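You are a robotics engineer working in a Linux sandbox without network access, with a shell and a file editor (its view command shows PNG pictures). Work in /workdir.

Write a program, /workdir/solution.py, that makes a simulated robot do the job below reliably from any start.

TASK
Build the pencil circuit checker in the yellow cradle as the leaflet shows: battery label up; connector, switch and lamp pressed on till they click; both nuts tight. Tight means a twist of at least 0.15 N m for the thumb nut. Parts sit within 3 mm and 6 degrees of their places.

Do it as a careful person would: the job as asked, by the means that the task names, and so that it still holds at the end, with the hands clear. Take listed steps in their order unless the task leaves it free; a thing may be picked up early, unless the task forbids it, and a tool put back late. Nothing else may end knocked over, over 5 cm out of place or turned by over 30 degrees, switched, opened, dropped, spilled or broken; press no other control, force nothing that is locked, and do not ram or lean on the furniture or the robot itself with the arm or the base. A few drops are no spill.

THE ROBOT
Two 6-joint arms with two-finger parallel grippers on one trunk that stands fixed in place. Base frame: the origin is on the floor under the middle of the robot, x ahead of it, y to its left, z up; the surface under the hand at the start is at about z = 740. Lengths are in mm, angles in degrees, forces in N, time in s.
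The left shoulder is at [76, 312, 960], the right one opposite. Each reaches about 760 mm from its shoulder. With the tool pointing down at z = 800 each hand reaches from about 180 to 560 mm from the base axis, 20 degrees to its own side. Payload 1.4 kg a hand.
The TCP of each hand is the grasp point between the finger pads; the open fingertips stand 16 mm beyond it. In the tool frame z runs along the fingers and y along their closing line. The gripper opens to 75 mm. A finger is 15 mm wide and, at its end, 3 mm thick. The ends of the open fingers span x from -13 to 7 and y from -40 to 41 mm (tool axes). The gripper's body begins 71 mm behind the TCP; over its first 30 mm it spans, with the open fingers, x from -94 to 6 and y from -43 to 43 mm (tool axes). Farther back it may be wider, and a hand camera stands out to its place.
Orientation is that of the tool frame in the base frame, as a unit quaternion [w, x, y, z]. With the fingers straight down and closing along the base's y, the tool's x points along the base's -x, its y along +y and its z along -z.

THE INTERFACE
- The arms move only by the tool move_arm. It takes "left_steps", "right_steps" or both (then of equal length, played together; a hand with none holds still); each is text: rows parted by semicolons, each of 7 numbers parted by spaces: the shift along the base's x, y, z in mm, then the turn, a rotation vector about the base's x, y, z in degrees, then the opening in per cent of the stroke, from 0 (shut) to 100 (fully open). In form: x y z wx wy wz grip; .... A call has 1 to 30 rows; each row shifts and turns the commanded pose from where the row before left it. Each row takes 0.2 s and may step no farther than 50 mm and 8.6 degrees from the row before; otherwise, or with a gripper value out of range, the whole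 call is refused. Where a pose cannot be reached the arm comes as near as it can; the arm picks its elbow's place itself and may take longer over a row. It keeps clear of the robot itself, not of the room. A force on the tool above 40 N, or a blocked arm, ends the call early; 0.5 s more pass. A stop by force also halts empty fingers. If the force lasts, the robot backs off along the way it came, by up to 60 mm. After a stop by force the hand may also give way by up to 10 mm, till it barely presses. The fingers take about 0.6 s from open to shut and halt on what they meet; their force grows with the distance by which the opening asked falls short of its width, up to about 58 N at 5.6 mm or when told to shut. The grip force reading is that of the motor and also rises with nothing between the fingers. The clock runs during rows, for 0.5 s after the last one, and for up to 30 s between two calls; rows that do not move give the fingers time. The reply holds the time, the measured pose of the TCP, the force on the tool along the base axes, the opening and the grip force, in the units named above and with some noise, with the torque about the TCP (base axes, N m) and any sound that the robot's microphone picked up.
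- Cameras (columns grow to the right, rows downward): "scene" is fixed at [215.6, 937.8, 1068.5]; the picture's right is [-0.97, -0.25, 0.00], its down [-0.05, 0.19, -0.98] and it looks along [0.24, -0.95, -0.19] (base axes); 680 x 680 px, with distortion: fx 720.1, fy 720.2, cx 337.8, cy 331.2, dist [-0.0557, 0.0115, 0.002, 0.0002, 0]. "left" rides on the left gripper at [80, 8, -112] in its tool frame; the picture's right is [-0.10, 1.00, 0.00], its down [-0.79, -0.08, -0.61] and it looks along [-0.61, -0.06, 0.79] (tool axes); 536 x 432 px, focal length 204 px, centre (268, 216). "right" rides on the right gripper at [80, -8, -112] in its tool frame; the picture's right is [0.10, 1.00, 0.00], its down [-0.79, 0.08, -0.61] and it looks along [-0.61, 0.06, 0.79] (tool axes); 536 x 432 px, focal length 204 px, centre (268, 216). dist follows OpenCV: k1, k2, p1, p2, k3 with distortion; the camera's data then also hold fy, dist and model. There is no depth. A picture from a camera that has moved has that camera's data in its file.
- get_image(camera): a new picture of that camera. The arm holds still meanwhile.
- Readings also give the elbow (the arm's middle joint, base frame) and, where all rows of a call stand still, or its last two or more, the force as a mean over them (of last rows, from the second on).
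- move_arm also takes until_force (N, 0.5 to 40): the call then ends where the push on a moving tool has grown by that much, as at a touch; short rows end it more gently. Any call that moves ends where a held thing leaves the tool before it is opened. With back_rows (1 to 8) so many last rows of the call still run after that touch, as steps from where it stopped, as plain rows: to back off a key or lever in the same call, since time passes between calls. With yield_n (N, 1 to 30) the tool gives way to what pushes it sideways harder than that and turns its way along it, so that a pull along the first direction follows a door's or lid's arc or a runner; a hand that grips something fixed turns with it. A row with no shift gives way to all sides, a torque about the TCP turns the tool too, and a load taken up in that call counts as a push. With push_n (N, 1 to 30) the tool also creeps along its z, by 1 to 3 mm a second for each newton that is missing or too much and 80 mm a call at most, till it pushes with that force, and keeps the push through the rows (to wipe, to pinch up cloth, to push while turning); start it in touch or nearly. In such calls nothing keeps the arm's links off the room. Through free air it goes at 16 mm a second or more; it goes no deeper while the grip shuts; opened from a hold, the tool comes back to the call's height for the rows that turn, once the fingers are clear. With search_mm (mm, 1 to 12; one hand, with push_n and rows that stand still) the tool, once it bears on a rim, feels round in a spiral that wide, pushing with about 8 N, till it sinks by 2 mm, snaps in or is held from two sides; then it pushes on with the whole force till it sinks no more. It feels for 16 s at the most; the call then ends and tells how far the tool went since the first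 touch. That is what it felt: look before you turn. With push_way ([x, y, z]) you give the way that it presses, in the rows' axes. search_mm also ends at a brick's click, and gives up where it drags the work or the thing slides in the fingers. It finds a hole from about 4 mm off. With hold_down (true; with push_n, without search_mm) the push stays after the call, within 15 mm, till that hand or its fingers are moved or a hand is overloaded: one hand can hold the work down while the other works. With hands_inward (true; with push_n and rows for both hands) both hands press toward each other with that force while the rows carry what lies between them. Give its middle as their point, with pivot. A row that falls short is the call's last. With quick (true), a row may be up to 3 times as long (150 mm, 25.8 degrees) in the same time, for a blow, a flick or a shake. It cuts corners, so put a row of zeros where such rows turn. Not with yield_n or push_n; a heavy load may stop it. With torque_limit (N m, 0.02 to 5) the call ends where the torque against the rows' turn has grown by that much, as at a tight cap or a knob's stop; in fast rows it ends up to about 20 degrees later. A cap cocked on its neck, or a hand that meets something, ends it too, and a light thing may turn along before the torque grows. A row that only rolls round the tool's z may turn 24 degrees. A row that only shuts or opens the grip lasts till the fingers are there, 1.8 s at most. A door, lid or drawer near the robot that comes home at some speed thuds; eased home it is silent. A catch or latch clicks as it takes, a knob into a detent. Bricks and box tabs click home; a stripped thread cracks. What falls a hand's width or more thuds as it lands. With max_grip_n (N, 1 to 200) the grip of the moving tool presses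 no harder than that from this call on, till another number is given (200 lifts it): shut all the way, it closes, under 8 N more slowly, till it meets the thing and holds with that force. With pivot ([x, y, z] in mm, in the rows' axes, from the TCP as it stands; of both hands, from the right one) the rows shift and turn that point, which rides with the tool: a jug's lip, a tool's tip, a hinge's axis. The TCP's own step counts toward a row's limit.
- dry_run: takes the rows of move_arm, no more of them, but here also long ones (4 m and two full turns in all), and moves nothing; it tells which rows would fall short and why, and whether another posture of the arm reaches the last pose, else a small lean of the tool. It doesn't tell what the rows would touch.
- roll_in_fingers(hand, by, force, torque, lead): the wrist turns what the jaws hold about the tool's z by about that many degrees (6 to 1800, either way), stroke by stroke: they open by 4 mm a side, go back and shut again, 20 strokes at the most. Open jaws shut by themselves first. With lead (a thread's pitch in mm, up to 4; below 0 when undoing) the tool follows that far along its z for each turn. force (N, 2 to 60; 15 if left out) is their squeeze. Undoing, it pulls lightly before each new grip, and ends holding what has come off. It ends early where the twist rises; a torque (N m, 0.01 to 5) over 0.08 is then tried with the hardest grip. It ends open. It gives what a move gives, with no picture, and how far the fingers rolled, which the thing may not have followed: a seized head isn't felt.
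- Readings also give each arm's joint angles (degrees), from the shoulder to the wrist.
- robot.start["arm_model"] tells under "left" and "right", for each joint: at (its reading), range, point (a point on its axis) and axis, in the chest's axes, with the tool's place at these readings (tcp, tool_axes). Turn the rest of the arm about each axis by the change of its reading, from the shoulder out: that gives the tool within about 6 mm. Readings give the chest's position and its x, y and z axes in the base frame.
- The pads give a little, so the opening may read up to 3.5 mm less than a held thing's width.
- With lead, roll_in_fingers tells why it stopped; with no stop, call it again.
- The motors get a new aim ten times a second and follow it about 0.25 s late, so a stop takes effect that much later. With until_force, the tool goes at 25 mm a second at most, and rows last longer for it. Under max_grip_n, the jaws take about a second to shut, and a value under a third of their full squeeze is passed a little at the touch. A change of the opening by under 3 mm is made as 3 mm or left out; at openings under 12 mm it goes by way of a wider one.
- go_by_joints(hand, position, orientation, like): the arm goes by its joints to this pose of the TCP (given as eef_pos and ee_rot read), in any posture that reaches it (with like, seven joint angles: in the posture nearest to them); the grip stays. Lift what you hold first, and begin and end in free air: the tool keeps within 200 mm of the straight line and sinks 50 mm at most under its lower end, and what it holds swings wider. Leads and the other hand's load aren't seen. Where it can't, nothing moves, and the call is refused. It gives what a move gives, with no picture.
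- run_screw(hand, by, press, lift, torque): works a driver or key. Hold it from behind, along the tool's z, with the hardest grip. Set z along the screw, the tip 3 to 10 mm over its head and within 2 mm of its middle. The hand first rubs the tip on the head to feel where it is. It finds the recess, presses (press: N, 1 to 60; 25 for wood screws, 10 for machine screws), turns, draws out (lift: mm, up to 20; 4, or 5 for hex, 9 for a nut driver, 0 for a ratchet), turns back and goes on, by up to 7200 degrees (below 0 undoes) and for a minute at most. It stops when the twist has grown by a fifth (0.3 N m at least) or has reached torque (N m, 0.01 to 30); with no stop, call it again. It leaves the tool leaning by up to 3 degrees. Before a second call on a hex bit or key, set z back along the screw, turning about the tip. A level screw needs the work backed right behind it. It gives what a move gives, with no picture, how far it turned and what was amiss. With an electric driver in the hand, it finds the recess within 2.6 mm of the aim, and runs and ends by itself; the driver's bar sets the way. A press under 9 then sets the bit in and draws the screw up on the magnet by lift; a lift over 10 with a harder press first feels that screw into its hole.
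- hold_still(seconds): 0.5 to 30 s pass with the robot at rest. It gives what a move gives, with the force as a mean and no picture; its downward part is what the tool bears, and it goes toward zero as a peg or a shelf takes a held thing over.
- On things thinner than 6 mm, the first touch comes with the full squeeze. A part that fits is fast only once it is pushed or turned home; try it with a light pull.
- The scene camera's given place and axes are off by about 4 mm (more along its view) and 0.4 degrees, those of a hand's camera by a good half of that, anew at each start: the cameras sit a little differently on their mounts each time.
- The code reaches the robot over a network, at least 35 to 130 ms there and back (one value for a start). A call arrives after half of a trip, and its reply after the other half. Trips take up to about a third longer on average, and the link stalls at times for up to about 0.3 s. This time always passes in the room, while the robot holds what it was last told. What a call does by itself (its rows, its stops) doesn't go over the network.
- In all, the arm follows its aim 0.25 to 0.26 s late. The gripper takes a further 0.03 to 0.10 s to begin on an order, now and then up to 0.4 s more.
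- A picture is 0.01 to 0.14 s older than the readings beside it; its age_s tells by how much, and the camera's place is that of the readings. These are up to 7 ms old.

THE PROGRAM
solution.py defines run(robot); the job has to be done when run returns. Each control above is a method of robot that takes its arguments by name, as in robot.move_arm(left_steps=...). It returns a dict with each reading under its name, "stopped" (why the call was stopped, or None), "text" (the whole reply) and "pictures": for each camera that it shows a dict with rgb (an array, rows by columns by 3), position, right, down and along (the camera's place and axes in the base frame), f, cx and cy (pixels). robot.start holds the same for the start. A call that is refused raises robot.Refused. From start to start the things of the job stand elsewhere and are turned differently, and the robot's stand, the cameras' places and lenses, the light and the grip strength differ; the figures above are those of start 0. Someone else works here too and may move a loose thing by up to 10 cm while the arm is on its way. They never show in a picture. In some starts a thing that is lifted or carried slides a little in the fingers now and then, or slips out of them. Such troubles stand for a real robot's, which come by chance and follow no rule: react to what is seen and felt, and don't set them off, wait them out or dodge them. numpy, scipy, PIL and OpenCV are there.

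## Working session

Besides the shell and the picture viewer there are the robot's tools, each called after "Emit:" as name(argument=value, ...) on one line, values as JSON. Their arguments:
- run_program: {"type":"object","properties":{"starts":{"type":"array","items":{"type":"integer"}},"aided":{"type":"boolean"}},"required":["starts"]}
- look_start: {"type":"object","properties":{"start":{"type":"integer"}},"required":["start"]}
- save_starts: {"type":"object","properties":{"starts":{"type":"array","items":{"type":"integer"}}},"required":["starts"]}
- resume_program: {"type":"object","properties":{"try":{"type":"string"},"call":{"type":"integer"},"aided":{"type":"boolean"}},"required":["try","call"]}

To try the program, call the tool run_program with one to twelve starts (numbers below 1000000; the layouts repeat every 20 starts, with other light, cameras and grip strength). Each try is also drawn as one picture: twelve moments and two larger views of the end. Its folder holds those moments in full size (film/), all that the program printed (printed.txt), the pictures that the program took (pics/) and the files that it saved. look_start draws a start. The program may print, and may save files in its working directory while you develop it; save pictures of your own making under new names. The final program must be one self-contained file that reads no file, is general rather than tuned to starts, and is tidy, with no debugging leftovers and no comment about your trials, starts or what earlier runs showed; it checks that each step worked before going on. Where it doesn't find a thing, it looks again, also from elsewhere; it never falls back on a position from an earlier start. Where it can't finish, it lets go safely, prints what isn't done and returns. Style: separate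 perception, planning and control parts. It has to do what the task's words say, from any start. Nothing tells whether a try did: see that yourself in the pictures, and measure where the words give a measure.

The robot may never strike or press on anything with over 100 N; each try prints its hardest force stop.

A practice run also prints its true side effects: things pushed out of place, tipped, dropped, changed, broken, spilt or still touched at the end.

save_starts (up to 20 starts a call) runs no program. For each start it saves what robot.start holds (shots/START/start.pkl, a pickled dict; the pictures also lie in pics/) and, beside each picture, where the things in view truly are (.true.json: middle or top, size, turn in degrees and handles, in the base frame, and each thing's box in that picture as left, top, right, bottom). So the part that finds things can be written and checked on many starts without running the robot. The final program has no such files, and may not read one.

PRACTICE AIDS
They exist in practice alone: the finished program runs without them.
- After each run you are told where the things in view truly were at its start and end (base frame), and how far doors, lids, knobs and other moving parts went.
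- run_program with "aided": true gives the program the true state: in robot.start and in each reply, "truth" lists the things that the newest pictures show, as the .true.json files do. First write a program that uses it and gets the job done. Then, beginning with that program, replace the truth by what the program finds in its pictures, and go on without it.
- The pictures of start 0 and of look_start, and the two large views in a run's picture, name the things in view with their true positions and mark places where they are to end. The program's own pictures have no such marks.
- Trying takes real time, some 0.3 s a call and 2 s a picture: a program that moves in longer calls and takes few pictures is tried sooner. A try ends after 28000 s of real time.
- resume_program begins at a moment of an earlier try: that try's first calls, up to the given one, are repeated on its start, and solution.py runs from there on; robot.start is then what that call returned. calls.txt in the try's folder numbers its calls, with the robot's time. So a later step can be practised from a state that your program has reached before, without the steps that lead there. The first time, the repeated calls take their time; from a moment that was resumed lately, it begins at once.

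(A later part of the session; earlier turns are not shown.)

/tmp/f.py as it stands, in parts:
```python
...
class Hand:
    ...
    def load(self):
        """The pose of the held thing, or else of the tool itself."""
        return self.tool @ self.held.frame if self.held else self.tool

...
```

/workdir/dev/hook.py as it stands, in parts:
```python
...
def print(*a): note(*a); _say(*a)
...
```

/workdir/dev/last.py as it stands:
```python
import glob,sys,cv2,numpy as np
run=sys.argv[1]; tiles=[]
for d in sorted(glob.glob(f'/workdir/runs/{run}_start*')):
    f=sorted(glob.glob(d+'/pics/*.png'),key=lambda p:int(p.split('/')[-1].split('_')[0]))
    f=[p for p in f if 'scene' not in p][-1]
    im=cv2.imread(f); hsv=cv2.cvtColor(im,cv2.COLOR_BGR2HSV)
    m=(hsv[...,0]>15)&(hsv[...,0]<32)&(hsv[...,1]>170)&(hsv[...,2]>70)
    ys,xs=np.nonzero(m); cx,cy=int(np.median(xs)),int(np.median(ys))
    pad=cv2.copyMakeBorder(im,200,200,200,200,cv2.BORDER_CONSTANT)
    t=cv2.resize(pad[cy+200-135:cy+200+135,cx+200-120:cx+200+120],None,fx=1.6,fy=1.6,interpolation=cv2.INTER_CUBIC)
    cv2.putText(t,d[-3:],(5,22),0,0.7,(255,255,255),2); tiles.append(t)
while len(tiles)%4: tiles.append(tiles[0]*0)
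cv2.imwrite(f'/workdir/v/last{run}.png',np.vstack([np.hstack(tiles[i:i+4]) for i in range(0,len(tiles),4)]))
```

Emit:
run_program(starts=[353,326,372,373,369,370,376,377,368,379,393,392], aided=true)

```text
start 353: the program ran to its end; ended at 847 s after 548 calls; force stops 0; side effects: none; picture: runs/032_start353/film.png
truly, at the start (base frame, mm): kit battery middle [374.0, 310.0, 761.0], turned -90.0 degrees; probe pencil middle [323.0, 230.0, 769.0], turned 0.0 degrees; probe pencil middle [323.0, 180.0, 769.0], turned 0.0 degrees; clamp bar middle [464.0, -59.0, 756.0], turned -88.0 degrees; clamp bar middle [419.0, 209.0, 756.0], turned -164.0 degrees; battery connector middle [275.0, 310.0, 759.0], turned -90.0 degrees; thumb nut middle [312.0, -74.0, 759.0], turned 168.0 degrees; thumb nut middle [221.0, -126.0, 759.0], turned -2.0 degrees; plug-in switch middle [216.0, -169.0, 765.0], turned -179.0 degrees; plug-in lamp middle [236.0, -265.0, 767.0], turned 57.0 degrees; checker cradle middle [303.0, 55.0, 773.0], turned -90.0 degrees; green work board middle [325.0, 55.0, 755.0], turned -90.0 degrees; pink wiping cloth middle [476.0, 558.0, 766.0], its own corners [[511.0, 470.0, 753.0], [499.0, 541.0, 745.0], [441.0, 681.0, 786.0], [514.0, 499.0, 777.0]], 24% lying open; circuit checker leaflet middle [616.0, 5.0, 873.0], turned -92.0 degrees; grey school sock middle [296.0, 614.0, 748.0], its own corners (two of the hem, then the upper outer ends) [[331.0, 755.0, 749.0], [230.0, 620.0, 749.0], [306.0, 462.0, 750.0], [355.0, 490.0, 751.0]], the middle of its top edge [301.0, 642.0, 745.0], 100% lying open; sock tray middle [250.0, 613.0, 746.0], turned -90.0 degrees
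truly, at the end (base frame, mm): kit battery middle [324.0, 54.0, 766.0], turned -90.0 degrees; probe pencil middle [356.0, 77.0, 771.0], turned 168.0 degrees; probe pencil middle [356.0, 31.0, 771.0], turned 168.0 degrees; clamp bar middle [282.0, 55.0, 779.0], turned -90.0 degrees; clamp bar middle [375.0, 54.0, 779.0], turned -91.0 degrees; battery connector middle [353.0, 54.0, 766.0], turned -90.0 degrees; thumb nut middle [375.0, 54.0, 790.0], turned 140.0 degrees; thumb nut middle [281.0, 55.0, 790.0], turned 65.0 degrees; plug-in switch middle [237.0, 70.0, 772.0], turned -90.0 degrees; plug-in lamp middle [237.0, 40.0, 775.0], turned 89.0 degrees; grey school sock middle [296.0, 614.0, 748.0], its own corners (two of the hem, then the upper outer ends) [[331.0, 755.0, 749.0], [230.0, 620.0, 749.0], [306.0, 462.0, 750.0], [355.0, 490.0, 751.0]], the middle of its top edge [301.0, 642.0, 745.0], 100% lying open; grey school sock middle [212.0, 614.0, 748.0], its own corners (two of the hem, then the upper outer ends) [[247.0, 755.0, 749.0], [146.0, 620.0, 749.0], [222.0, 462.0, 750.0], [271.0, 490.0, 751.0]], the middle of its top edge [217.0, 642.0, 745.0], 100% lying open; sock tray middle [250.0, 613.0, 746.0], turned -90.0 degrees; pink wiping cloth middle [476.0, 558.0, 766.0], its own corners [[511.0, 470.0, 753.0], [499.0, 541.0, 745.0], [441.0, 681.0, 786.0], [514.0, 499.0, 777.0]], 24% lying open; washing tray middle [495.0, 613.0, 757.0], turned -90.0 degrees; shirt tub middle [540.0, -555.0, 775.0], turned 0.0 degrees
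switch: left hand out of reach, approached as far as the arm can
switch: right hand out of reach, approached as far as the arm can
The circuit checker is built.

start 326: the program ran to its end; ended at 889 s after 623 calls; force stops 0; side effects: none; picture: runs/032_start326/film.png
truly, at the start (base frame, mm): kit battery middle [474.0, 260.0, 761.0], turned -90.0 degrees; probe pencil middle [423.0, 180.0, 769.0], turned -2.0 degrees; probe pencil middle [423.0, 130.0, 769.0], turned -2.0 degrees; clamp bar middle [558.0, 45.0, 756.0], turned -77.0 degrees; clamp bar middle [514.0, -69.0, 756.0], turned -26.0 degrees; battery connector middle [375.0, 260.0, 759.0], turned -90.0 degrees; thumb nut middle [281.0, 36.0, 759.0], turned 85.0 degrees; thumb nut middle [280.0, -171.0, 759.0], turned -114.0 degrees; plug-in switch middle [454.0, -320.0, 765.0], turned 93.0 degrees; plug-in lamp middle [521.0, -244.0, 767.0], turned -42.0 degrees; checker cradle middle [403.0, 5.0, 773.0], turned -90.0 degrees; green work board middle [425.0, 5.0, 755.0], turned -90.0 degrees
truly, at the end (base frame, mm): kit battery middle [423.0, 5.0, 766.0], turned -91.0 degrees; probe pencil middle [455.0, -18.0, 771.0], turned -178.0 degrees; probe pencil middle [456.0, 28.0, 771.0], turned -179.0 degrees; clamp bar middle [381.0, 5.0, 779.0], turned -91.0 degrees; clamp bar middle [475.0, 5.0, 779.0], turned -91.0 degrees; battery connector middle [453.0, 4.0, 766.0], turned -91.0 degrees; thumb nut middle [381.0, 5.0, 790.0], turned -97.0 degrees; thumb nut middle [475.0, 4.0, 790.0], turned -164.0 degrees; plug-in switch middle [337.0, 21.0, 772.0], turned -91.0 degrees; plug-in lamp middle [337.0, -9.0, 775.0], turned 89.0 degrees; grey school sock middle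 [312.0, 564.0, 748.0], its own corners (two of the hem, then the upper outer ends) [[347.0, 706.0, 749.0], [246.0, 570.0, 749.0], [322.0, 412.0, 750.0], [371.0, 440.0, 751.0]], the middle of its top edge [316.0, 592.0, 745.0], 100% lying open; sock tray middle [350.0, 563.0, 746.0], turned -90.0 degrees; grey school sock middle [396.0, 564.0, 748.0], its own corners (two of the hem, then the upper outer ends) [[431.0, 706.0, 749.0], [330.0, 570.0, 749.0], [406.0, 412.0, 750.0], [455.0, 440.0, 751.0]], the middle of its top edge [400.0, 592.0, 745.0], 100% lying open; pink wiping cloth middle [576.0, 509.0, 766.0], its own corners [[610.0, 421.0, 753.0], [599.0, 491.0, 745.0], [541.0, 631.0, 786.0], [614.0, 449.0, 777.0]], 24% lying open; washing tray middle [595.0, 563.0, 757.0], turned -90.0 degrees
The circuit checker is built.

start 372: the program ran to its end; ended at 1114 s after 763 calls; force stops 0; side effects: none; picture: runs/032_start372/film.png
truly, at the start (base frame, mm): kit battery middle [374.0, 310.0, 761.0], turned -90.0 degrees; probe pencil middle [323.0, 230.0, 769.0], turned 0.0 degrees; probe pencil middle [323.0, 180.0, 769.0], turned 0.0 degrees; clamp bar middle [371.0, 131.0, 756.0], turned 15.0 degrees; clamp bar middle [426.0, 60.0, 756.0], turned -95.0 degrees; battery connector middle [275.0, 310.0, 759.0], turned -90.0 degrees; thumb nut middle [219.0, -81.0, 759.0], turned 22.0 degrees; thumb nut middle [344.0, -106.0, 759.0], turned -15.0 degrees; plug-in switch middle [428.0, -210.0, 765.0], turned 131.0 degrees; plug-in lamp middle [471.0, -188.0, 767.0], turned -150.0 degrees; checker cradle middle [303.0, 55.0, 773.0], turned -90.0 degrees; green work board middle [325.0, 55.0, 755.0], turned -90.0 degrees; circuit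 checker leaflet middle [636.0, 21.0, 873.0], turned -94.0 degrees; pink wiping cloth middle [476.0, 558.0, 766.0], its own corners [[511.0, 470.0, 753.0], [499.0, 541.0, 745.0], [441.0, 681.0, 786.0], [514.0, 499.0, 777.0]], 24% lying open
truly, at the end (base frame, mm): kit battery middle [324.0, 56.0, 766.0], turned -90.0 degrees; probe pencil middle [356.0, 78.0, 771.0], turned -105.0 degrees; probe pencil middle [356.0, 32.0, 771.0], turned -141.0 degrees; clamp bar middle [282.0, 55.0, 779.0], turned -91.0 degrees; clamp bar middle [376.0, 55.0, 779.0], turned -90.0 degrees; battery connector middle [353.0, 55.0, 766.0], turned -90.0 degrees; thumb nut middle [376.0, 56.0, 790.0], turned -93.0 degrees; thumb nut middle [282.0, 56.0, 790.0], turned 162.0 degrees; plug-in switch middle [238.0, 71.0, 772.0], turned -90.0 degrees; plug-in lamp middle [238.0, 40.0, 775.0], turned -90.0 degrees; grey school sock middle [296.0, 614.0, 748.0], its own corners (two of the hem, then the upper outer ends) [[331.0, 755.0, 749.0], [230.0, 620.0, 749.0], [306.0, 462.0, 750.0], [355.0, 490.0, 751.0]], the middle of its top edge [301.0, 642.0, 745.0], 100% lying open; grey school sock middle [212.0, 614.0, 748.0], its own corners (two of the hem, then the upper outer ends) [[247.0, 755.0, 749.0], [146.0, 620.0, 749.0], [222.0, 462.0, 750.0], [271.0, 490.0, 751.0]], the middle of its top edge [217.0, 642.0, 745.0], 100% lying open; sock tray middle [250.0, 613.0, 746.0], turned -90.0 degrees; shirt tub middle [540.0, -555.0, 775.0], turned 0.0 degrees; orange t-shirt middle [559.0, -541.0, 779.0], its own corners (two of the hem, then the upper outer ends) [[619.0, -517.0, 745.0], [568.0, -564.0, 745.0], [451.0, -531.0, 745.0], [534.0, -502.0, 745.0]], the middle of its top edge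 [543.0, -519.0, 820.0], 17% lying open; washing tray middle [495.0, 613.0, 757.0], turned -90.0 degrees
far clamp bar: the clamp bar is not where it was
lamp: it keeps catching on the way down
The circuit checker is built.

start 373: the program ran to its end; ended at 849 s after 525 calls; force stops 0; side effects: none; picture: runs/032_start373/film.png
truly, at the start (base frame, mm): kit battery middle [374.0, 310.0, 761.0], turned -90.0 degrees; probe pencil middle [323.0, 230.0, 769.0], turned 0.0 degrees; probe pencil middle [323.0, 180.0, 769.0], turned 0.0 degrees; clamp bar middle [464.0, -59.0, 756.0], turned -88.0 degrees; clamp bar middle [419.0, 209.0, 756.0], turned -164.0 degrees; battery connector middle [275.0, 310.0, 759.0], turned -90.0 degrees; thumb nut middle [312.0, -74.0, 759.0], turned 168.0 degrees; thumb nut middle [221.0, -126.0, 759.0], turned -2.0 degrees; plug-in switch middle [216.0, -169.0, 765.0], turned -179.0 degrees; plug-in lamp middle [236.0, -265.0, 767.0], turned 57.0 degrees; checker cradle middle [303.0, 55.0, 773.0], turned -90.0 degrees; green work board middle [325.0, 55.0, 755.0], turned -90.0 degrees; circuit checker leaflet middle [616.0, 5.0, 873.0], turned -92.0 degrees; pink wiping cloth middle [476.0, 558.0, 766.0], its own corners [[511.0, 470.0, 753.0], [499.0, 541.0, 745.0], [441.0, 681.0, 786.0], [514.0, 499.0, 777.0]], 24% lying open; grey school sock middle [296.0, 614.0, 748.0], its own corners (two of the hem, then the upper outer ends) [[331.0, 755.0, 749.0], [230.0, 620.0, 749.0], [306.0, 462.0, 750.0], [355.0, 490.0, 751.0]], the middle of its top edge [301.0, 642.0, 745.0], 100% lying open; grey school sock middle [212.0, 614.0, 748.0], its own corners (two of the hem, then the upper outer ends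) [[247.0, 755.0, 749.0], [146.0, 620.0, 749.0], [222.0, 462.0, 750.0], [271.0, 490.0, 751.0]], the middle of its top edge [217.0, 642.0, 745.0], 100% lying open
truly, at the end (base frame, mm): kit battery middle [324.0, 54.0, 766.0], turned -90.0 degrees; probe pencil middle [355.0, 77.0, 771.0], turned 175.0 degrees; probe pencil middle [355.0, 31.0, 771.0], turned 175.0 degrees; clamp bar middle [375.0, 54.0, 779.0], turned -91.0 degrees; clamp bar middle [281.0, 54.0, 779.0], turned -91.0 degrees; battery connector middle [353.0, 54.0, 766.0], turned -90.0 degrees; thumb nut middle [281.0, 55.0, 790.0], turned -32.0 degrees; thumb nut middle [375.0, 54.0, 790.0], turned 78.0 degrees; plug-in switch middle [237.0, 70.0, 772.0], turned -90.0 degrees; plug-in lamp middle [237.0, 40.0, 775.0], turned 89.0 degrees; grey school sock middle [296.0, 614.0, 748.0], its own corners (two of the hem, then the upper outer ends) [[331.0, 755.0, 749.0], [230.0, 620.0, 749.0], [306.0, 462.0, 750.0], [355.0, 490.0, 751.0]], the middle of its top edge [301.0, 642.0, 745.0], 100% lying open; grey school sock middle [212.0, 614.0, 748.0], its own corners (two of the hem, then the upper outer ends) [[247.0, 755.0, 749.0], [146.0, 620.0, 749.0], [222.0, 462.0, 750.0], [271.0, 490.0, 751.0]], the middle of its top edge [217.0, 642.0, 745.0], 100% lying open; sock tray middle [250.0, 613.0, 746.0], turned -90.0 degrees; pink wiping cloth middle [476.0, 558.0, 766.0], its own corners [[511.0, 470.0, 753.0], [499.0, 541.0, 745.0], [441.0, 681.0, 786.0], [514.0, 499.0, 777.0]], 24% lying open; washing tray middle [495.0, 613.0, 757.0], turned -90.0 degrees; shirt tub middle [540.0, -555.0, 775.0], turned 0.0 degrees
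The circuit checker is built.

start 369: the program ran to its end; ended at 1033 s after 726 calls; force stops 0; side effects: none; picture: runs/032_start369/film.png
truly, at the start (base frame, mm): kit battery middle [424.0, 260.0, 761.0], turned -90.0 degrees; probe pencil middle [373.0, 180.0, 769.0], turned -4.0 degrees; probe pencil middle [373.0, 130.0, 769.0], turned -4.0 degrees; clamp bar middle [206.0, 44.0, 747.0], turned -89.0 degrees; clamp bar middle [497.0, 10.0, 756.0], turned 13.0 degrees; battery connector middle [325.0, 260.0, 759.0], turned -90.0 degrees; thumb nut middle [450.0, 74.0, 759.0], turned -32.0 degrees; thumb nut middle [279.0, -161.0, 759.0], turned -164.0 degrees; plug-in switch middle [310.0, -223.0, 765.0], turned -70.0 degrees; plug-in lamp middle [312.0, -297.0, 767.0], turned -153.0 degrees; checker cradle middle [353.0, 5.0, 773.0], turned -90.0 degrees; green work board middle [375.0, 5.0, 755.0], turned -90.0 degrees; circuit checker leaflet middle [671.0, -4.0, 873.0], turned -90.0 degrees
truly, at the end (base frame, mm): kit battery middle [373.0, 5.0, 766.0], turned -90.0 degrees; probe pencil middle [405.0, 28.0, 771.0], turned -179.0 degrees; probe pencil middle [405.0, -18.0, 771.0], turned -179.0 degrees; clamp bar middle [331.0, 5.0, 779.0], turned -91.0 degrees; clamp bar middle [425.0, 5.0, 779.0], turned 90.0 degrees; battery connector middle [403.0, 5.0, 766.0], turned -90.0 degrees; thumb nut middle [331.0, 5.0, 790.0], turned 100.0 degrees; thumb nut middle [425.0, 5.0, 790.0], turned 47.0 degrees; plug-in switch middle [287.0, 20.0, 772.0], turned -90.0 degrees; plug-in lamp middle [287.0, -10.0, 774.0], turned -90.0 degrees; sock tray middle [300.0, 563.0, 746.0], turned -90.0 degrees; washing tray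 middle [545.0, 563.0, 757.0], turned -90.0 degrees; shirt tub middle [590.0, -605.0, 775.0], turned 0.0 degrees; orange t-shirt middle [609.0, -591.0, 779.0], its own corners (two of the hem, then the upper outer ends) [[669.0, -566.0, 745.0], [618.0, -614.0, 745.0], [501.0, -580.0, 745.0], [585.0, -552.0, 745.0]], the middle of its top edge [593.0, -569.0, 820.0], 17% lying open
far thumb nut: the thumb nut is not where it was
The circuit checker is built.

start 370: the program ran to its end; ended at 807 s after 536 calls; force stops 0; side effects: none; picture: runs/032_start370/film.png
truly, at the start (base frame, mm): kit battery middle [424.0, 360.0, 761.0], turned -90.0 degrees; probe pencil middle [373.0, 280.0, 769.0], turned -3.0 degrees; probe pencil middle [373.0, 230.0, 769.0], turned -3.0 degrees; clamp bar middle [436.0, 9.0, 756.0], turned 41.0 degrees; clamp bar middle [277.0, 5.0, 756.0], turned -67.0 degrees; battery connector middle [325.0, 360.0, 759.0], turned -90.0 degrees; thumb nut middle [432.0, 167.0, 759.0], turned -175.0 degrees; thumb nut middle [334.0, -63.0, 759.0], turned 75.0 degrees; plug-in switch middle [237.0, -154.0, 765.0], turned -87.0 degrees; plug-in lamp middle [256.0, -190.0, 767.0], turned -45.0 degrees; checker cradle middle [353.0, 105.0, 773.0], turned -90.0 degrees; green work board middle [375.0, 105.0, 755.0], turned -90.0 degrees; pink wiping cloth middle [526.0, 608.0, 766.0], its own corners [[561.0, 520.0, 753.0], [549.0, 591.0, 745.0], [491.0, 731.0, 786.0], [564.0, 549.0, 777.0]], 24% lying open; grey school sock middle [346.0, 664.0, 748.0], its own corners (two of the hem, then the upper outer ends) [[381.0, 805.0, 749.0], [280.0, 670.0, 749.0], [356.0, 512.0, 750.0], [405.0, 540.0, 751.0]], the middle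 of its top edge [351.0, 692.0, 745.0], 100% lying open; grey school sock middle [262.0, 664.0, 748.0], its own corners (two of the hem, then the upper outer ends) [[297.0, 805.0, 749.0], [196.0, 670.0, 749.0], [272.0, 512.0, 750.0], [321.0, 540.0, 751.0]], the middle of its top edge [267.0, 692.0, 745.0], 100% lying open; sock tray middle [300.0, 663.0, 746.0], turned -90.0 degrees
truly, at the end (base frame, mm): kit battery middle [373.0, 105.0, 766.0], turned -90.0 degrees; probe pencil middle [406.0, 127.0, 771.0], turned 154.0 degrees; probe pencil middle [405.0, 82.0, 771.0], turned 142.0 degrees; clamp bar middle [332.0, 106.0, 779.0], turned 89.0 degrees; clamp bar middle [425.0, 103.0, 779.0], turned -91.0 degrees; battery connector middle [403.0, 104.0, 766.0], turned -90.0 degrees; thumb nut middle [425.0, 104.0, 790.0], turned -14.0 degrees; thumb nut middle [331.0, 105.0, 790.0], turned 43.0 degrees; plug-in switch middle [287.0, 121.0, 772.0], turned -91.0 degrees; plug-in lamp middle [287.0, 91.0, 775.0], turned 89.0 degrees; sock tray middle [300.0, 663.0, 746.0], turned -90.0 degrees; checker cradle middle [354.0, 105.0, 773.0], turned -91.0 degrees; green work board middle [375.0, 105.0, 755.0], turned -90.0 degrees; shirt tub middle [590.0, -505.0, 775.0], turned 0.0 degrees; orange t-shirt middle [609.0, -491.0, 779.0], its own corners (two of the hem, then the upper outer ends) [[669.0, -467.0, 745.0], [618.0, -514.0, 745.0], [501.0, -481.0, 745.0], [584.0, -452.0, 745.0]], the middle of its top edge [593.0, -469.0, 820.0], 17% lying open; washing tray middle [545.0, 663.0, 757.0], turned -90.0 degrees
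connector: it has not stayed in its place
switch: left hand out of reach, approached as far as the arm can
The circuit checker is built.

start 376: the program ran to its end; ended at 925 s after 632 calls; force stops 0; side effects: none; picture: runs/032_start376/film.png
truly, at the start (base frame, mm): kit battery middle [424.0, 160.0, 761.0], turned -90.0 degrees; probe pencil middle [373.0, 80.0, 769.0], turned 1.0 degrees; probe pencil middle [373.0, 30.0, 769.0], turned 1.0 degrees; clamp bar middle [479.0, -174.0, 756.0], turned 36.0 degrees; clamp bar middle [389.0, -185.0, 756.0], turned 68.0 degrees; battery connector middle [325.0, 160.0, 759.0], turned -90.0 degrees; thumb nut middle [240.0, -204.0, 759.0], turned -99.0 degrees; thumb nut middle [338.0, -262.0, 759.0], turned 124.0 degrees; plug-in switch middle [395.0, -354.0, 765.0], turned 29.0 degrees; plug-in lamp middle [498.0, -385.0, 767.0], turned 36.0 degrees; checker cradle middle [353.0, -95.0, 773.0], turned -90.0 degrees; green work board middle [375.0, -95.0, 755.0], turned -90.0 degrees; circuit checker leaflet middle [676.0, -137.0, 873.0], turned -100.0 degrees
truly, at the end (base frame, mm): kit battery middle [374.0, -95.0, 766.0], turned -90.0 degrees; probe pencil middle [405.0, -118.0, 771.0], turned 180.0 degrees; probe pencil middle [406.0, -72.0, 771.0], turned 180.0 degrees; clamp bar middle [426.0, -95.0, 779.0], turned -90.0 degrees; clamp bar middle [331.0, -94.0, 779.0], turned 90.0 degrees; battery connector middle [403.0, -95.0, 766.0], turned -90.0 degrees; thumb nut middle [331.0, -95.0, 790.0], turned -160.0 degrees; thumb nut middle [425.0, -95.0, 790.0], turned -48.0 degrees; plug-in switch middle [288.0, -80.0, 772.0], turned 90.0 degrees; plug-in lamp middle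 [287.0, -110.0, 775.0], turned -90.0 degrees; grey school sock middle [262.0, 464.0, 748.0], its own corners (two of the hem, then the upper outer ends) [[297.0, 605.0, 749.0], [196.0, 470.0, 749.0], [272.0, 312.0, 750.0], [321.0, 340.0, 751.0]], the middle of its top edge [267.0, 492.0, 745.0], 100% lying open; sock tray middle [300.0, 463.0, 746.0], turned -90.0 degrees; grey school sock middle [346.0, 464.0, 748.0], its own corners (two of the hem, then the upper outer ends) [[381.0, 605.0, 749.0], [280.0, 470.0, 749.0], [356.0, 312.0, 750.0], [405.0, 340.0, 751.0]], the middle of its top edge [351.0, 492.0, 745.0], 100% lying open; pink wiping cloth middle [526.0, 408.0, 766.0], its own corners [[561.0, 320.0, 753.0], [549.0, 391.0, 745.0], [491.0, 531.0, 786.0], [564.0, 349.0, 777.0]], 24% lying open; washing tray middle [545.0, 463.0, 757.0], turned -90.0 degrees; checker cradle middle [354.0, -95.0, 773.0], turned -90.0 degrees
far clamp bar: the clamp bar is not where it was
lamp: the lamp is not where it was
lamp: right hand out of reach, approached as far as the arm can
The circuit checker is built.

start 377: the program ran to its end; ended at 928 s after 598 calls; force stops 0; side effects: none; picture: runs/032_start377/film.png
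truly, at the start (base frame, mm): kit battery middle [424.0, 210.0, 761.0], turned -90.0 degrees; probe pencil middle [373.0, 130.0, 769.0], turned -1.0 degrees; probe pencil middle [373.0, 80.0, 769.0], turned -1.0 degrees; clamp bar middle [498.0, -65.0, 756.0], turned 154.0 degrees; clamp bar middle [503.0, 17.0, 756.0], turned -110.0 degrees; battery connector middle [325.0, 210.0, 759.0], turned -90.0 degrees; thumb nut middle [390.0, -163.0, 759.0], turned -140.0 degrees; thumb nut middle [243.0, -200.0, 759.0], turned -111.0 degrees; plug-in switch middle [453.0, -316.0, 765.0], turned -95.0 degrees; plug-in lamp middle [404.0, -392.0, 756.0], turned -23.0 degrees; checker cradle middle [353.0, -45.0, 773.0], turned -90.0 degrees; green work board middle [375.0, -45.0, 755.0], turned -90.0 degrees; circuit checker leaflet middle [681.0, -101.0, 873.0], turned -89.0 degrees
truly, at the end (base frame, mm): kit battery middle [373.0, -45.0, 766.0], turned -91.0 degrees; probe pencil middle [405.0, -69.0, 771.0], turned 180.0 degrees; probe pencil middle [405.0, -23.0, 771.0], turned 180.0 degrees; clamp bar middle [425.0, -46.0, 779.0], turned -91.0 degrees; clamp bar middle [331.0, -45.0, 779.0], turned 89.0 degrees; battery connector middle [402.0, -46.0, 766.0], turned -91.0 degrees; thumb nut middle [331.0, -45.0, 790.0], turned 15.0 degrees; thumb nut middle [425.0, -46.0, 790.0], turned 13.0 degrees; plug-in switch middle [287.0, -29.0, 772.0], turned -91.0 degrees; plug-in lamp middle [287.0, -60.0, 775.0], turned -91.0 degrees; sock tray middle [300.0, 513.0, 746.0], turned -90.0 degrees; washing tray middle [545.0, 513.0, 757.0], turned -90.0 degrees; orange t-shirt middle [609.0, -641.0, 779.0], its own corners (two of the hem, then the upper outer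 ends) [[669.0, -617.0, 745.0], [618.0, -664.0, 745.0], [501.0, -631.0, 745.0], [584.0, -602.0, 745.0]], the middle of its top edge [593.0, -619.0, 820.0], 17% lying open; shirt tub middle [590.0, -655.0, 775.0], turned 0.0 degrees; checker cradle middle [353.0, -45.0, 773.0], turned -91.0 degrees; green work board middle [375.0, -45.0, 755.0], turned -90.0 degrees
The circuit checker is built.

start 368: the program ran to its end; ended at 991 s after 659 calls; force stops 0; side effects: none; picture: runs/032_start368/film.png
truly, at the start (base frame, mm): kit battery middle [424.0, 210.0, 761.0], turned -90.0 degrees; probe pencil middle [373.0, 130.0, 769.0], turned -1.0 degrees; probe pencil middle [373.0, 80.0, 769.0], turned -1.0 degrees; clamp bar middle [407.0, 125.0, 756.0], turned 98.0 degrees; clamp bar middle [479.0, 8.0, 756.0], turned -116.0 degrees; battery connector middle [325.0, 210.0, 759.0], turned -90.0 degrees; thumb nut middle [442.0, -158.0, 759.0], turned 114.0 degrees; thumb nut middle [267.0, -230.0, 759.0], turned 137.0 degrees; plug-in switch middle [291.0, -336.0, 765.0], turned 80.0 degrees; plug-in lamp middle [513.0, -309.0, 767.0], turned -60.0 degrees; checker cradle middle [354.0, -45.0, 773.0], turned -90.0 degrees; green work board middle [375.0, -45.0, 755.0], turned -90.0 degrees; circuit checker leaflet middle [656.0, -87.0, 873.0], turned -87.0 degrees
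truly, at the end (base frame, mm): kit battery middle [373.0, -46.0, 766.0], turned -90.0 degrees; probe pencil middle [405.0, -22.0, 771.0], turned 175.0 degrees; probe pencil middle [405.0, -68.0, 771.0], turned 175.0 degrees; clamp bar middle [331.0, -45.0, 779.0], turned 89.0 degrees; clamp bar middle [425.0, -46.0, 779.0], turned -91.0 degrees; battery connector middle [403.0, -46.0, 766.0], turned -90.0 degrees; thumb nut middle [331.0, -45.0, 790.0], turned -84.0 degrees; thumb nut middle [425.0, -46.0, 790.0], turned -148.0 degrees; plug-in switch middle [287.0, -30.0, 772.0], turned 90.0 degrees; plug-in lamp middle [287.0, -60.0, 775.0], turned 90.0 degrees; grey school sock middle [262.0, 514.0, 748.0], its own corners (two of the hem, then the upper outer ends) [[297.0, 655.0, 749.0], [196.0, 520.0, 749.0], [272.0, 362.0, 750.0], [321.0, 390.0, 751.0]], the middle of its top edge [267.0, 542.0, 745.0], 100% lying open; sock tray middle [300.0, 513.0, 746.0], turned -90.0 degrees; grey school sock middle [346.0, 514.0, 748.0], its own corners (two of the hem, then the upper outer ends) [[381.0, 655.0, 749.0], [280.0, 520.0, 749.0], [356.0, 362.0, 750.0], [405.0, 390.0, 751.0]], the middle of its top edge [351.0, 542.0, 745.0], 100% lying open; pink wiping cloth middle [526.0, 458.0, 766.0], its own corners [[561.0, 370.0, 753.0], [549.0, 441.0, 745.0], [491.0, 581.0, 786.0], [564.0, 399.0, 777.0]], 24% lying open; washing tray middle [545.0, 513.0, 757.0], turned -90.0 degrees; checker cradle middle [353.0, -45.0, 773.0], turned -90.0 degrees
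The circuit checker is built.

start 379: the program ran to its end; ended at 863 s after 542 calls; force stops 0; side effects: none; picture: runs/032_start379/film.png
truly, at the start (base frame, mm): kit battery middle [424.0, 210.0, 761.0], turned -90.0 degrees; probe pencil middle [373.0, 130.0, 769.0], turned -4.0 degrees; probe pencil middle [373.0, 80.0, 769.0], turned -4.0 degrees; clamp bar middle [250.0, -178.0, 756.0], turned -11.0 degrees; clamp bar middle [507.0, -166.0, 756.0], turned -123.0 degrees; battery connector middle [325.0, 210.0, 759.0], turned -90.0 degrees; thumb nut middle [494.0, 51.0, 759.0], turned -80.0 degrees; thumb nut middle [327.0, -207.0, 759.0], turned 47.0 degrees; plug-in switch middle [276.0, -363.0, 765.0], turned 100.0 degrees; plug-in lamp middle [266.0, -270.0, 767.0], turned 10.0 degrees; checker cradle middle [354.0, -45.0, 773.0], turned -90.0 degrees; green work board middle [375.0, -45.0, 755.0], turned -90.0 degrees; circuit checker leaflet middle [688.0, -63.0, 873.0], turned -101.0 degrees
truly, at the end (base frame, mm): kit battery middle [373.0, -45.0, 766.0], turned -90.0 degrees; probe pencil middle [405.0, -22.0, 771.0], turned 175.0 degrees; probe pencil middle [405.0, -68.0, 771.0], turned 176.0 degrees; clamp bar middle [425.0, -46.0, 779.0], turned -90.0 degrees; clamp bar middle [331.0, -45.0, 779.0], turned -89.0 degrees; battery connector middle [402.0, -45.0, 766.0], turned -90.0 degrees; thumb nut middle [425.0, -45.0, 790.0], turned -113.0 degrees; thumb nut middle [331.0, -45.0, 790.0], turned -154.0 degrees; plug-in switch middle [287.0, -29.0, 772.0], turned -90.0 degrees; plug-in lamp middle [287.0, -59.0, 774.0], turned 90.0 degrees; grey school sock middle [262.0, 514.0, 748.0], its own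 corners (two of the hem, then the upper outer ends) [[297.0, 656.0, 749.0], [196.0, 520.0, 749.0], [272.0, 362.0, 750.0], [321.0, 390.0, 751.0]], the middle of its top edge [266.0, 542.0, 745.0], 100% lying open; sock tray middle [300.0, 513.0, 746.0], turned -90.0 degrees; grey school sock middle [346.0, 514.0, 748.0], its own corners (two of the hem, then the upper outer ends) [[381.0, 656.0, 749.0], [280.0, 520.0, 749.0], [356.0, 362.0, 750.0], [405.0, 390.0, 751.0]], the middle of its top edge [350.0, 542.0, 745.0], 100% lying open; pink wiping cloth middle [526.0, 459.0, 766.0], its own corners [[560.0, 371.0, 753.0], [549.0, 441.0, 745.0], [491.0, 581.0, 786.0], [564.0, 399.0, 777.0]], 24% lying open; washing tray middle [545.0, 513.0, 757.0], turned -90.0 degrees; checker cradle middle [353.0, -45.0, 773.0], turned -90.0 degrees
connector: the connector is not where it was
The circuit checker is built.

start 393: the program ran to its end; ended at 889 s after 571 calls; force stops 0; side effects: none; picture: runs/032_start393/film.png
truly, at the start (base frame, mm): kit battery middle [374.0, 310.0, 761.0], turned -90.0 degrees; probe pencil middle [323.0, 230.0, 769.0], turned 0.0 degrees; probe pencil middle [323.0, 180.0, 769.0], turned 0.0 degrees; clamp bar middle [464.0, -59.0, 756.0], turned -88.0 degrees; clamp bar middle [419.0, 209.0, 756.0], turned -164.0 degrees; battery connector middle [275.0, 310.0, 759.0], turned -90.0 degrees; thumb nut middle [312.0, -74.0, 759.0], turned 168.0 degrees; thumb nut middle [221.0, -126.0, 759.0], turned -2.0 degrees; plug-in switch middle [216.0, -169.0, 765.0], turned -179.0 degrees; plug-in lamp middle [236.0, -265.0, 767.0], turned 57.0 degrees; checker cradle middle [303.0, 55.0, 773.0], turned -90.0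 degrees; green work board middle [325.0, 55.0, 755.0], turned -90.0 degrees; circuit checker leaflet middle [616.0, 5.0, 873.0], turned -92.0 degrees; pink wiping cloth middle [476.0, 559.0, 766.0], its own corners [[510.0, 471.0, 753.0], [499.0, 541.0, 745.0], [441.0, 681.0, 786.0], [514.0, 499.0, 777.0]], 24% lying open; grey school sock middle [296.0, 614.0, 748.0], its own corners (two of the hem, then the upper outer ends) [[331.0, 756.0, 749.0], [230.0, 620.0, 749.0], [306.0, 462.0, 750.0], [355.0, 490.0, 751.0]], the middle of its top edge [300.0, 642.0, 745.0], 100% lying open; grey school sock middle [212.0, 614.0, 748.0], its own corners (two of the hem, then the upper outer ends) [[247.0, 756.0, 749.0], [146.0, 620.0, 749.0], [222.0, 462.0, 750.0], [271.0, 490.0, 751.0]], the middle of its top edge [216.0, 642.0, 745.0], 100% lying open
truly, at the end (base frame, mm): kit battery middle [324.0, 54.0, 766.0], turned -91.0 degrees; probe pencil middle [355.0, 77.0, 771.0], turned 174.0 degrees; probe pencil middle [355.0, 32.0, 771.0], turned 174.0 degrees; clamp bar middle [375.0, 54.0, 779.0], turned -91.0 degrees; clamp bar middle [281.0, 55.0, 779.0], turned -91.0 degrees; battery connector middle [353.0, 54.0, 766.0], turned -91.0 degrees; thumb nut middle [375.0, 54.0, 790.0], turned -41.0 degrees; thumb nut middle [281.0, 55.0, 790.0], turned -59.0 degrees; plug-in switch middle [237.0, 70.0, 772.0], turned -91.0 degrees; plug-in lamp middle [237.0, 40.0, 775.0], turned 89.0 degrees; grey school sock middle [296.0, 614.0, 748.0], its own corners (two of the hem, then the upper outer ends) [[331.0, 756.0, 749.0], [230.0, 620.0, 749.0], [306.0, 462.0, 750.0], [355.0, 490.0, 751.0]], the middle of its top edge [300.0, 642.0, 745.0], 100% lying open; grey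 school sock middle [212.0, 614.0, 748.0], its own corners (two of the hem, then the upper outer ends) [[247.0, 756.0, 749.0], [146.0, 620.0, 749.0], [222.0, 462.0, 750.0], [271.0, 490.0, 751.0]], the middle of its top edge [216.0, 642.0, 745.0], 100% lying open; sock tray middle [250.0, 613.0, 746.0], turned -90.0 degrees; pink wiping cloth middle [476.0, 559.0, 766.0], its own corners [[510.0, 471.0, 753.0], [499.0, 541.0, 745.0], [441.0, 681.0, 786.0], [514.0, 499.0, 777.0]], 24% lying open; washing tray middle [495.0, 613.0, 757.0], turned -90.0 degrees; shirt tub middle [540.0, -555.0, 775.0], turned 0.0 degrees
near thumb nut: the thumb nut is not where it was
The circuit checker is built.

start 392: the program ran to its end; ended at 777 s after 503 calls; force stops 0; side effects: none; picture: runs/032_start392/film.png
truly, at the start (base frame, mm): kit battery middle [374.0, 310.0, 761.0], turned -90.0 degrees; probe pencil middle [323.0, 230.0, 769.0], turned 0.0 degrees; probe pencil middle [323.0, 180.0, 769.0], turned 0.0 degrees; clamp bar middle [371.0, 131.0, 756.0], turned 15.0 degrees; clamp bar middle [426.0, 60.0, 756.0], turned -95.0 degrees; battery connector middle [275.0, 310.0, 759.0], turned -90.0 degrees; thumb nut middle [219.0, -81.0, 759.0], turned 22.0 degrees; thumb nut middle [344.0, -106.0, 759.0], turned -15.0 degrees; plug-in switch middle [428.0, -210.0, 765.0], turned 131.0 degrees; plug-in lamp middle [471.0, -188.0, 767.0], turned -150.0 degrees; checker cradle middle [303.0, 55.0, 773.0], turned -90.0 degrees; green work board middle [325.0, 55.0, 755.0], turned -90.0 degrees; circuit checker leaflet middle [636.0, 21.0, 873.0], turned -94.0 degrees
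truly, at the end (base frame, mm): kit battery middle [323.0, 55.0, 766.0], turned -91.0 degrees; probe pencil middle [354.0, 31.0, 771.0], turned -143.0 degrees; probe pencil middle [355.0, 77.0, 771.0], turned -153.0 degrees; clamp bar middle [375.0, 54.0, 779.0], turned 89.0 degrees; clamp bar middle [280.0, 55.0, 779.0], turned -91.0 degrees; battery connector middle [353.0, 54.0, 766.0], turned -91.0 degrees; thumb nut middle [281.0, 55.0, 790.0], turned -43.0 degrees; thumb nut middle [375.0, 54.0, 790.0], turned 127.0 degrees; grey school sock middle [296.0, 614.0, 748.0], its own corners (two of the hem, then the upper outer ends) [[331.0, 755.0, 749.0], [230.0, 620.0, 749.0], [306.0, 462.0, 750.0], [355.0, 490.0, 751.0]], the middle of its top edge [301.0, 642.0, 745.0], 100% lying open; grey school sock middle [212.0, 614.0, 748.0], its own corners (two of the hem, then the upper outer ends) [[247.0, 755.0, 749.0], [146.0, 620.0, 749.0], [222.0, 462.0, 750.0], [271.0, 490.0, 751.0]], the middle of its top edge [217.0, 642.0, 745.0], 100% lying open; sock tray middle [250.0, 613.0, 746.0], turned -90.0 degrees; shirt tub middle [540.0, -555.0, 775.0], turned 0.0 degrees; orange t-shirt middle [559.0, -541.0, 779.0], its own corners (two of the hem, then the upper outer ends) [[619.0, -517.0, 745.0], [568.0, -564.0, 745.0], [451.0, -531.0, 745.0], [534.0, -502.0, 745.0]], the middle of its top edge [543.0, -519.0, 820.0], 17% lying open; washing tray middle [495.0, 613.0, 757.0], turned -90.0 degrees; checker cradle middle [303.0, 55.0, 773.0], turned -91.0 degrees; green work board middle [325.0, 55.0, 755.0], turned -90.0 degrees
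The circuit checker is built.
```

```bash
cd /workdir; python3 - <<'E'
import pickle
for s,names in ((392,('switch','lamp','pencil')),(372,('pencil',)),(376,('pencil',))):
    L=[e for e in pickle.load(open(f'runs/032_start{s}/log.pkl','rb')) if e['kind']=='view']
    T=L[-1]['truth']; T=T['things'] if isinstance(T,dict) else T
    for t in T:
        if any(n in t['name'] for n in names): print(s,{k:v for k,v in t.items() if k not in ('box','handles')})
E
for s in 353 370 376; do grep -B12 "^[a-z].*out of reach" runs/032_start$s/trace.txt | grep "plan\|approached as far as the arm can'" | sed "s/array//g;s/F \[.*as the arm can'//" | cut -c1-200; done; python3 dev/last.py 032
```

```text
392 {'name': 'probe pencil', 'centre': [354.0, 31.0, 771.0], 'size': [7.0, 8.0, 172.0], 'yaw': -143.0, 'tilt': 90, 'foot_top_z': [767.0, 774.0]}
392 {'name': 'probe pencil', 'centre': [355.0, 77.0, 771.0], 'size': [7.0, 8.0, 172.0], 'yaw': -153.0, 'tilt': 90, 'foot_top_z': [767.0, 774.0]}
392 {'name': 'clamp bar', 'centre': [375.0, 54.0, 779.0], 'size': [62.0, 14.0, 9.0], 'yaw': 89.0, 'tilt': 0, 'foot_top_z': [774.0, 783.0]}
392 {'name': 'clamp bar', 'centre': [280.0, 55.0, 779.0], 'size': [62.0, 14.0, 9.0], 'yaw': -91.0, 'tilt': 0, 'foot_top_z': [774.0, 783.0]}
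392 {'name': 'plug-in switch', 'centre': [237.0, 71.0, 772.0], 'size': [20.0, 16.0, 26.0], 'yaw': -91.0, 'tilt': 0, 'foot_top_z': [759.0, 785.0]}
392 {'name': 'plug-in lamp', 'centre': [237.0, 41.0, 774.0], 'size': [20.0, 16.0, 31.0], 'yaw': -91.0, 'tilt': 0, 'foot_top_z': [759.0, 790.0]}
372 {'name': 'probe pencil', 'centre': [356.0, 78.0, 771.0], 'size': [7.0, 8.0, 172.0], 'yaw': -105.0, 'tilt': 90, 'foot_top_z': [767.0, 774.0]}
372 {'name': 'probe pencil', 'centre': [356.0, 32.0, 771.0], 'size': [7.0, 8.0, 172.0], 'yaw': -141.0, 'tilt': 90, 'foot_top_z': [767.0, 774.0]}
376 {'name': 'probe pencil', 'centre': [405.0, -118.0, 771.0], 'size': [7.0, 8.0, 172.0], 'yaw': 180.0, 'tilt': 90, 'foot_top_z': [767.0, 774.0]}
376 {'name': 'probe pencil', 'centre': [406.0, -72.0, 771.0], 'size': [7.0, 8.0, 172.0], 'yaw': 180.0, 'tilt': 90, 'foot_top_z': [767.0, 774.0]}
  plan switch True 33.2 ('left', 'open 29/16', ([ 3.68,  0.  , 13.72]), 'pick z,x', ([-0.26, -0.01, -0.97]), ([ 0.97,  0.03, -0.26]), 'put', ([-88.1 ,  15.67,  20.3 ]), ([0., 0., 1.]), ([-0.  , -0.26,
  #458 t=723/1461 l 4 [  1.4   1.3 -22.8   0.1  -0.3  -0.9] g29  : "row 2 (row 2: the arm would meet the robot's body; short by 7.0 mm and 0.0 degrees)"}
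  plan switch True 36.7 ('right', 'open 33/20', ([ 0. ,  0. , 14.2]), 'pick z,x', ([ 0., -0., -1.]), ([ 0., -1.,  0.]), 'put', ([-88.1 ,  15.67,  20.3 ]), ([0., 0., 1.]), ([ 0., -0., -1.]), ([ 1.  , -
  #465 t=745/1484 r 24 [ -38.2  248.3 -139.4    0.9    0.7   90.9] g33  : "row 23 (row 23: the arm would meet the robot's body; short by 3.0 mm and 0.0 degrees)"}
  plan switch True 18.5 ('left', 'open 33/20', ([ 0.  ,  1.85, 14.08]), 'pick z,x', ([-0.13, -0.01, -0.99]), ([ 0.99,  0.05, -0.13]), 'put', ([-87.72,  15.81,  20.3 ]), ([0., 0., 1.]), ([ 0.13, -0.  ,
  #459 t=697/1432 l 4 [  2.2  -0.1 -18.8   0.   -0.4  -0.5] g33  : "row 1 (row 1: the arm would meet the robot's body; short by 5.0 mm and 0.0 degrees)"}
  #567 t=830/1645 r 4 [-1.8 -1.  -7.1 -0.3  0.   0.1] g12  : "row 2 (row 2: the arm would meet the robot's body; short by 4.0 mm and 0.0 degrees)"}
```

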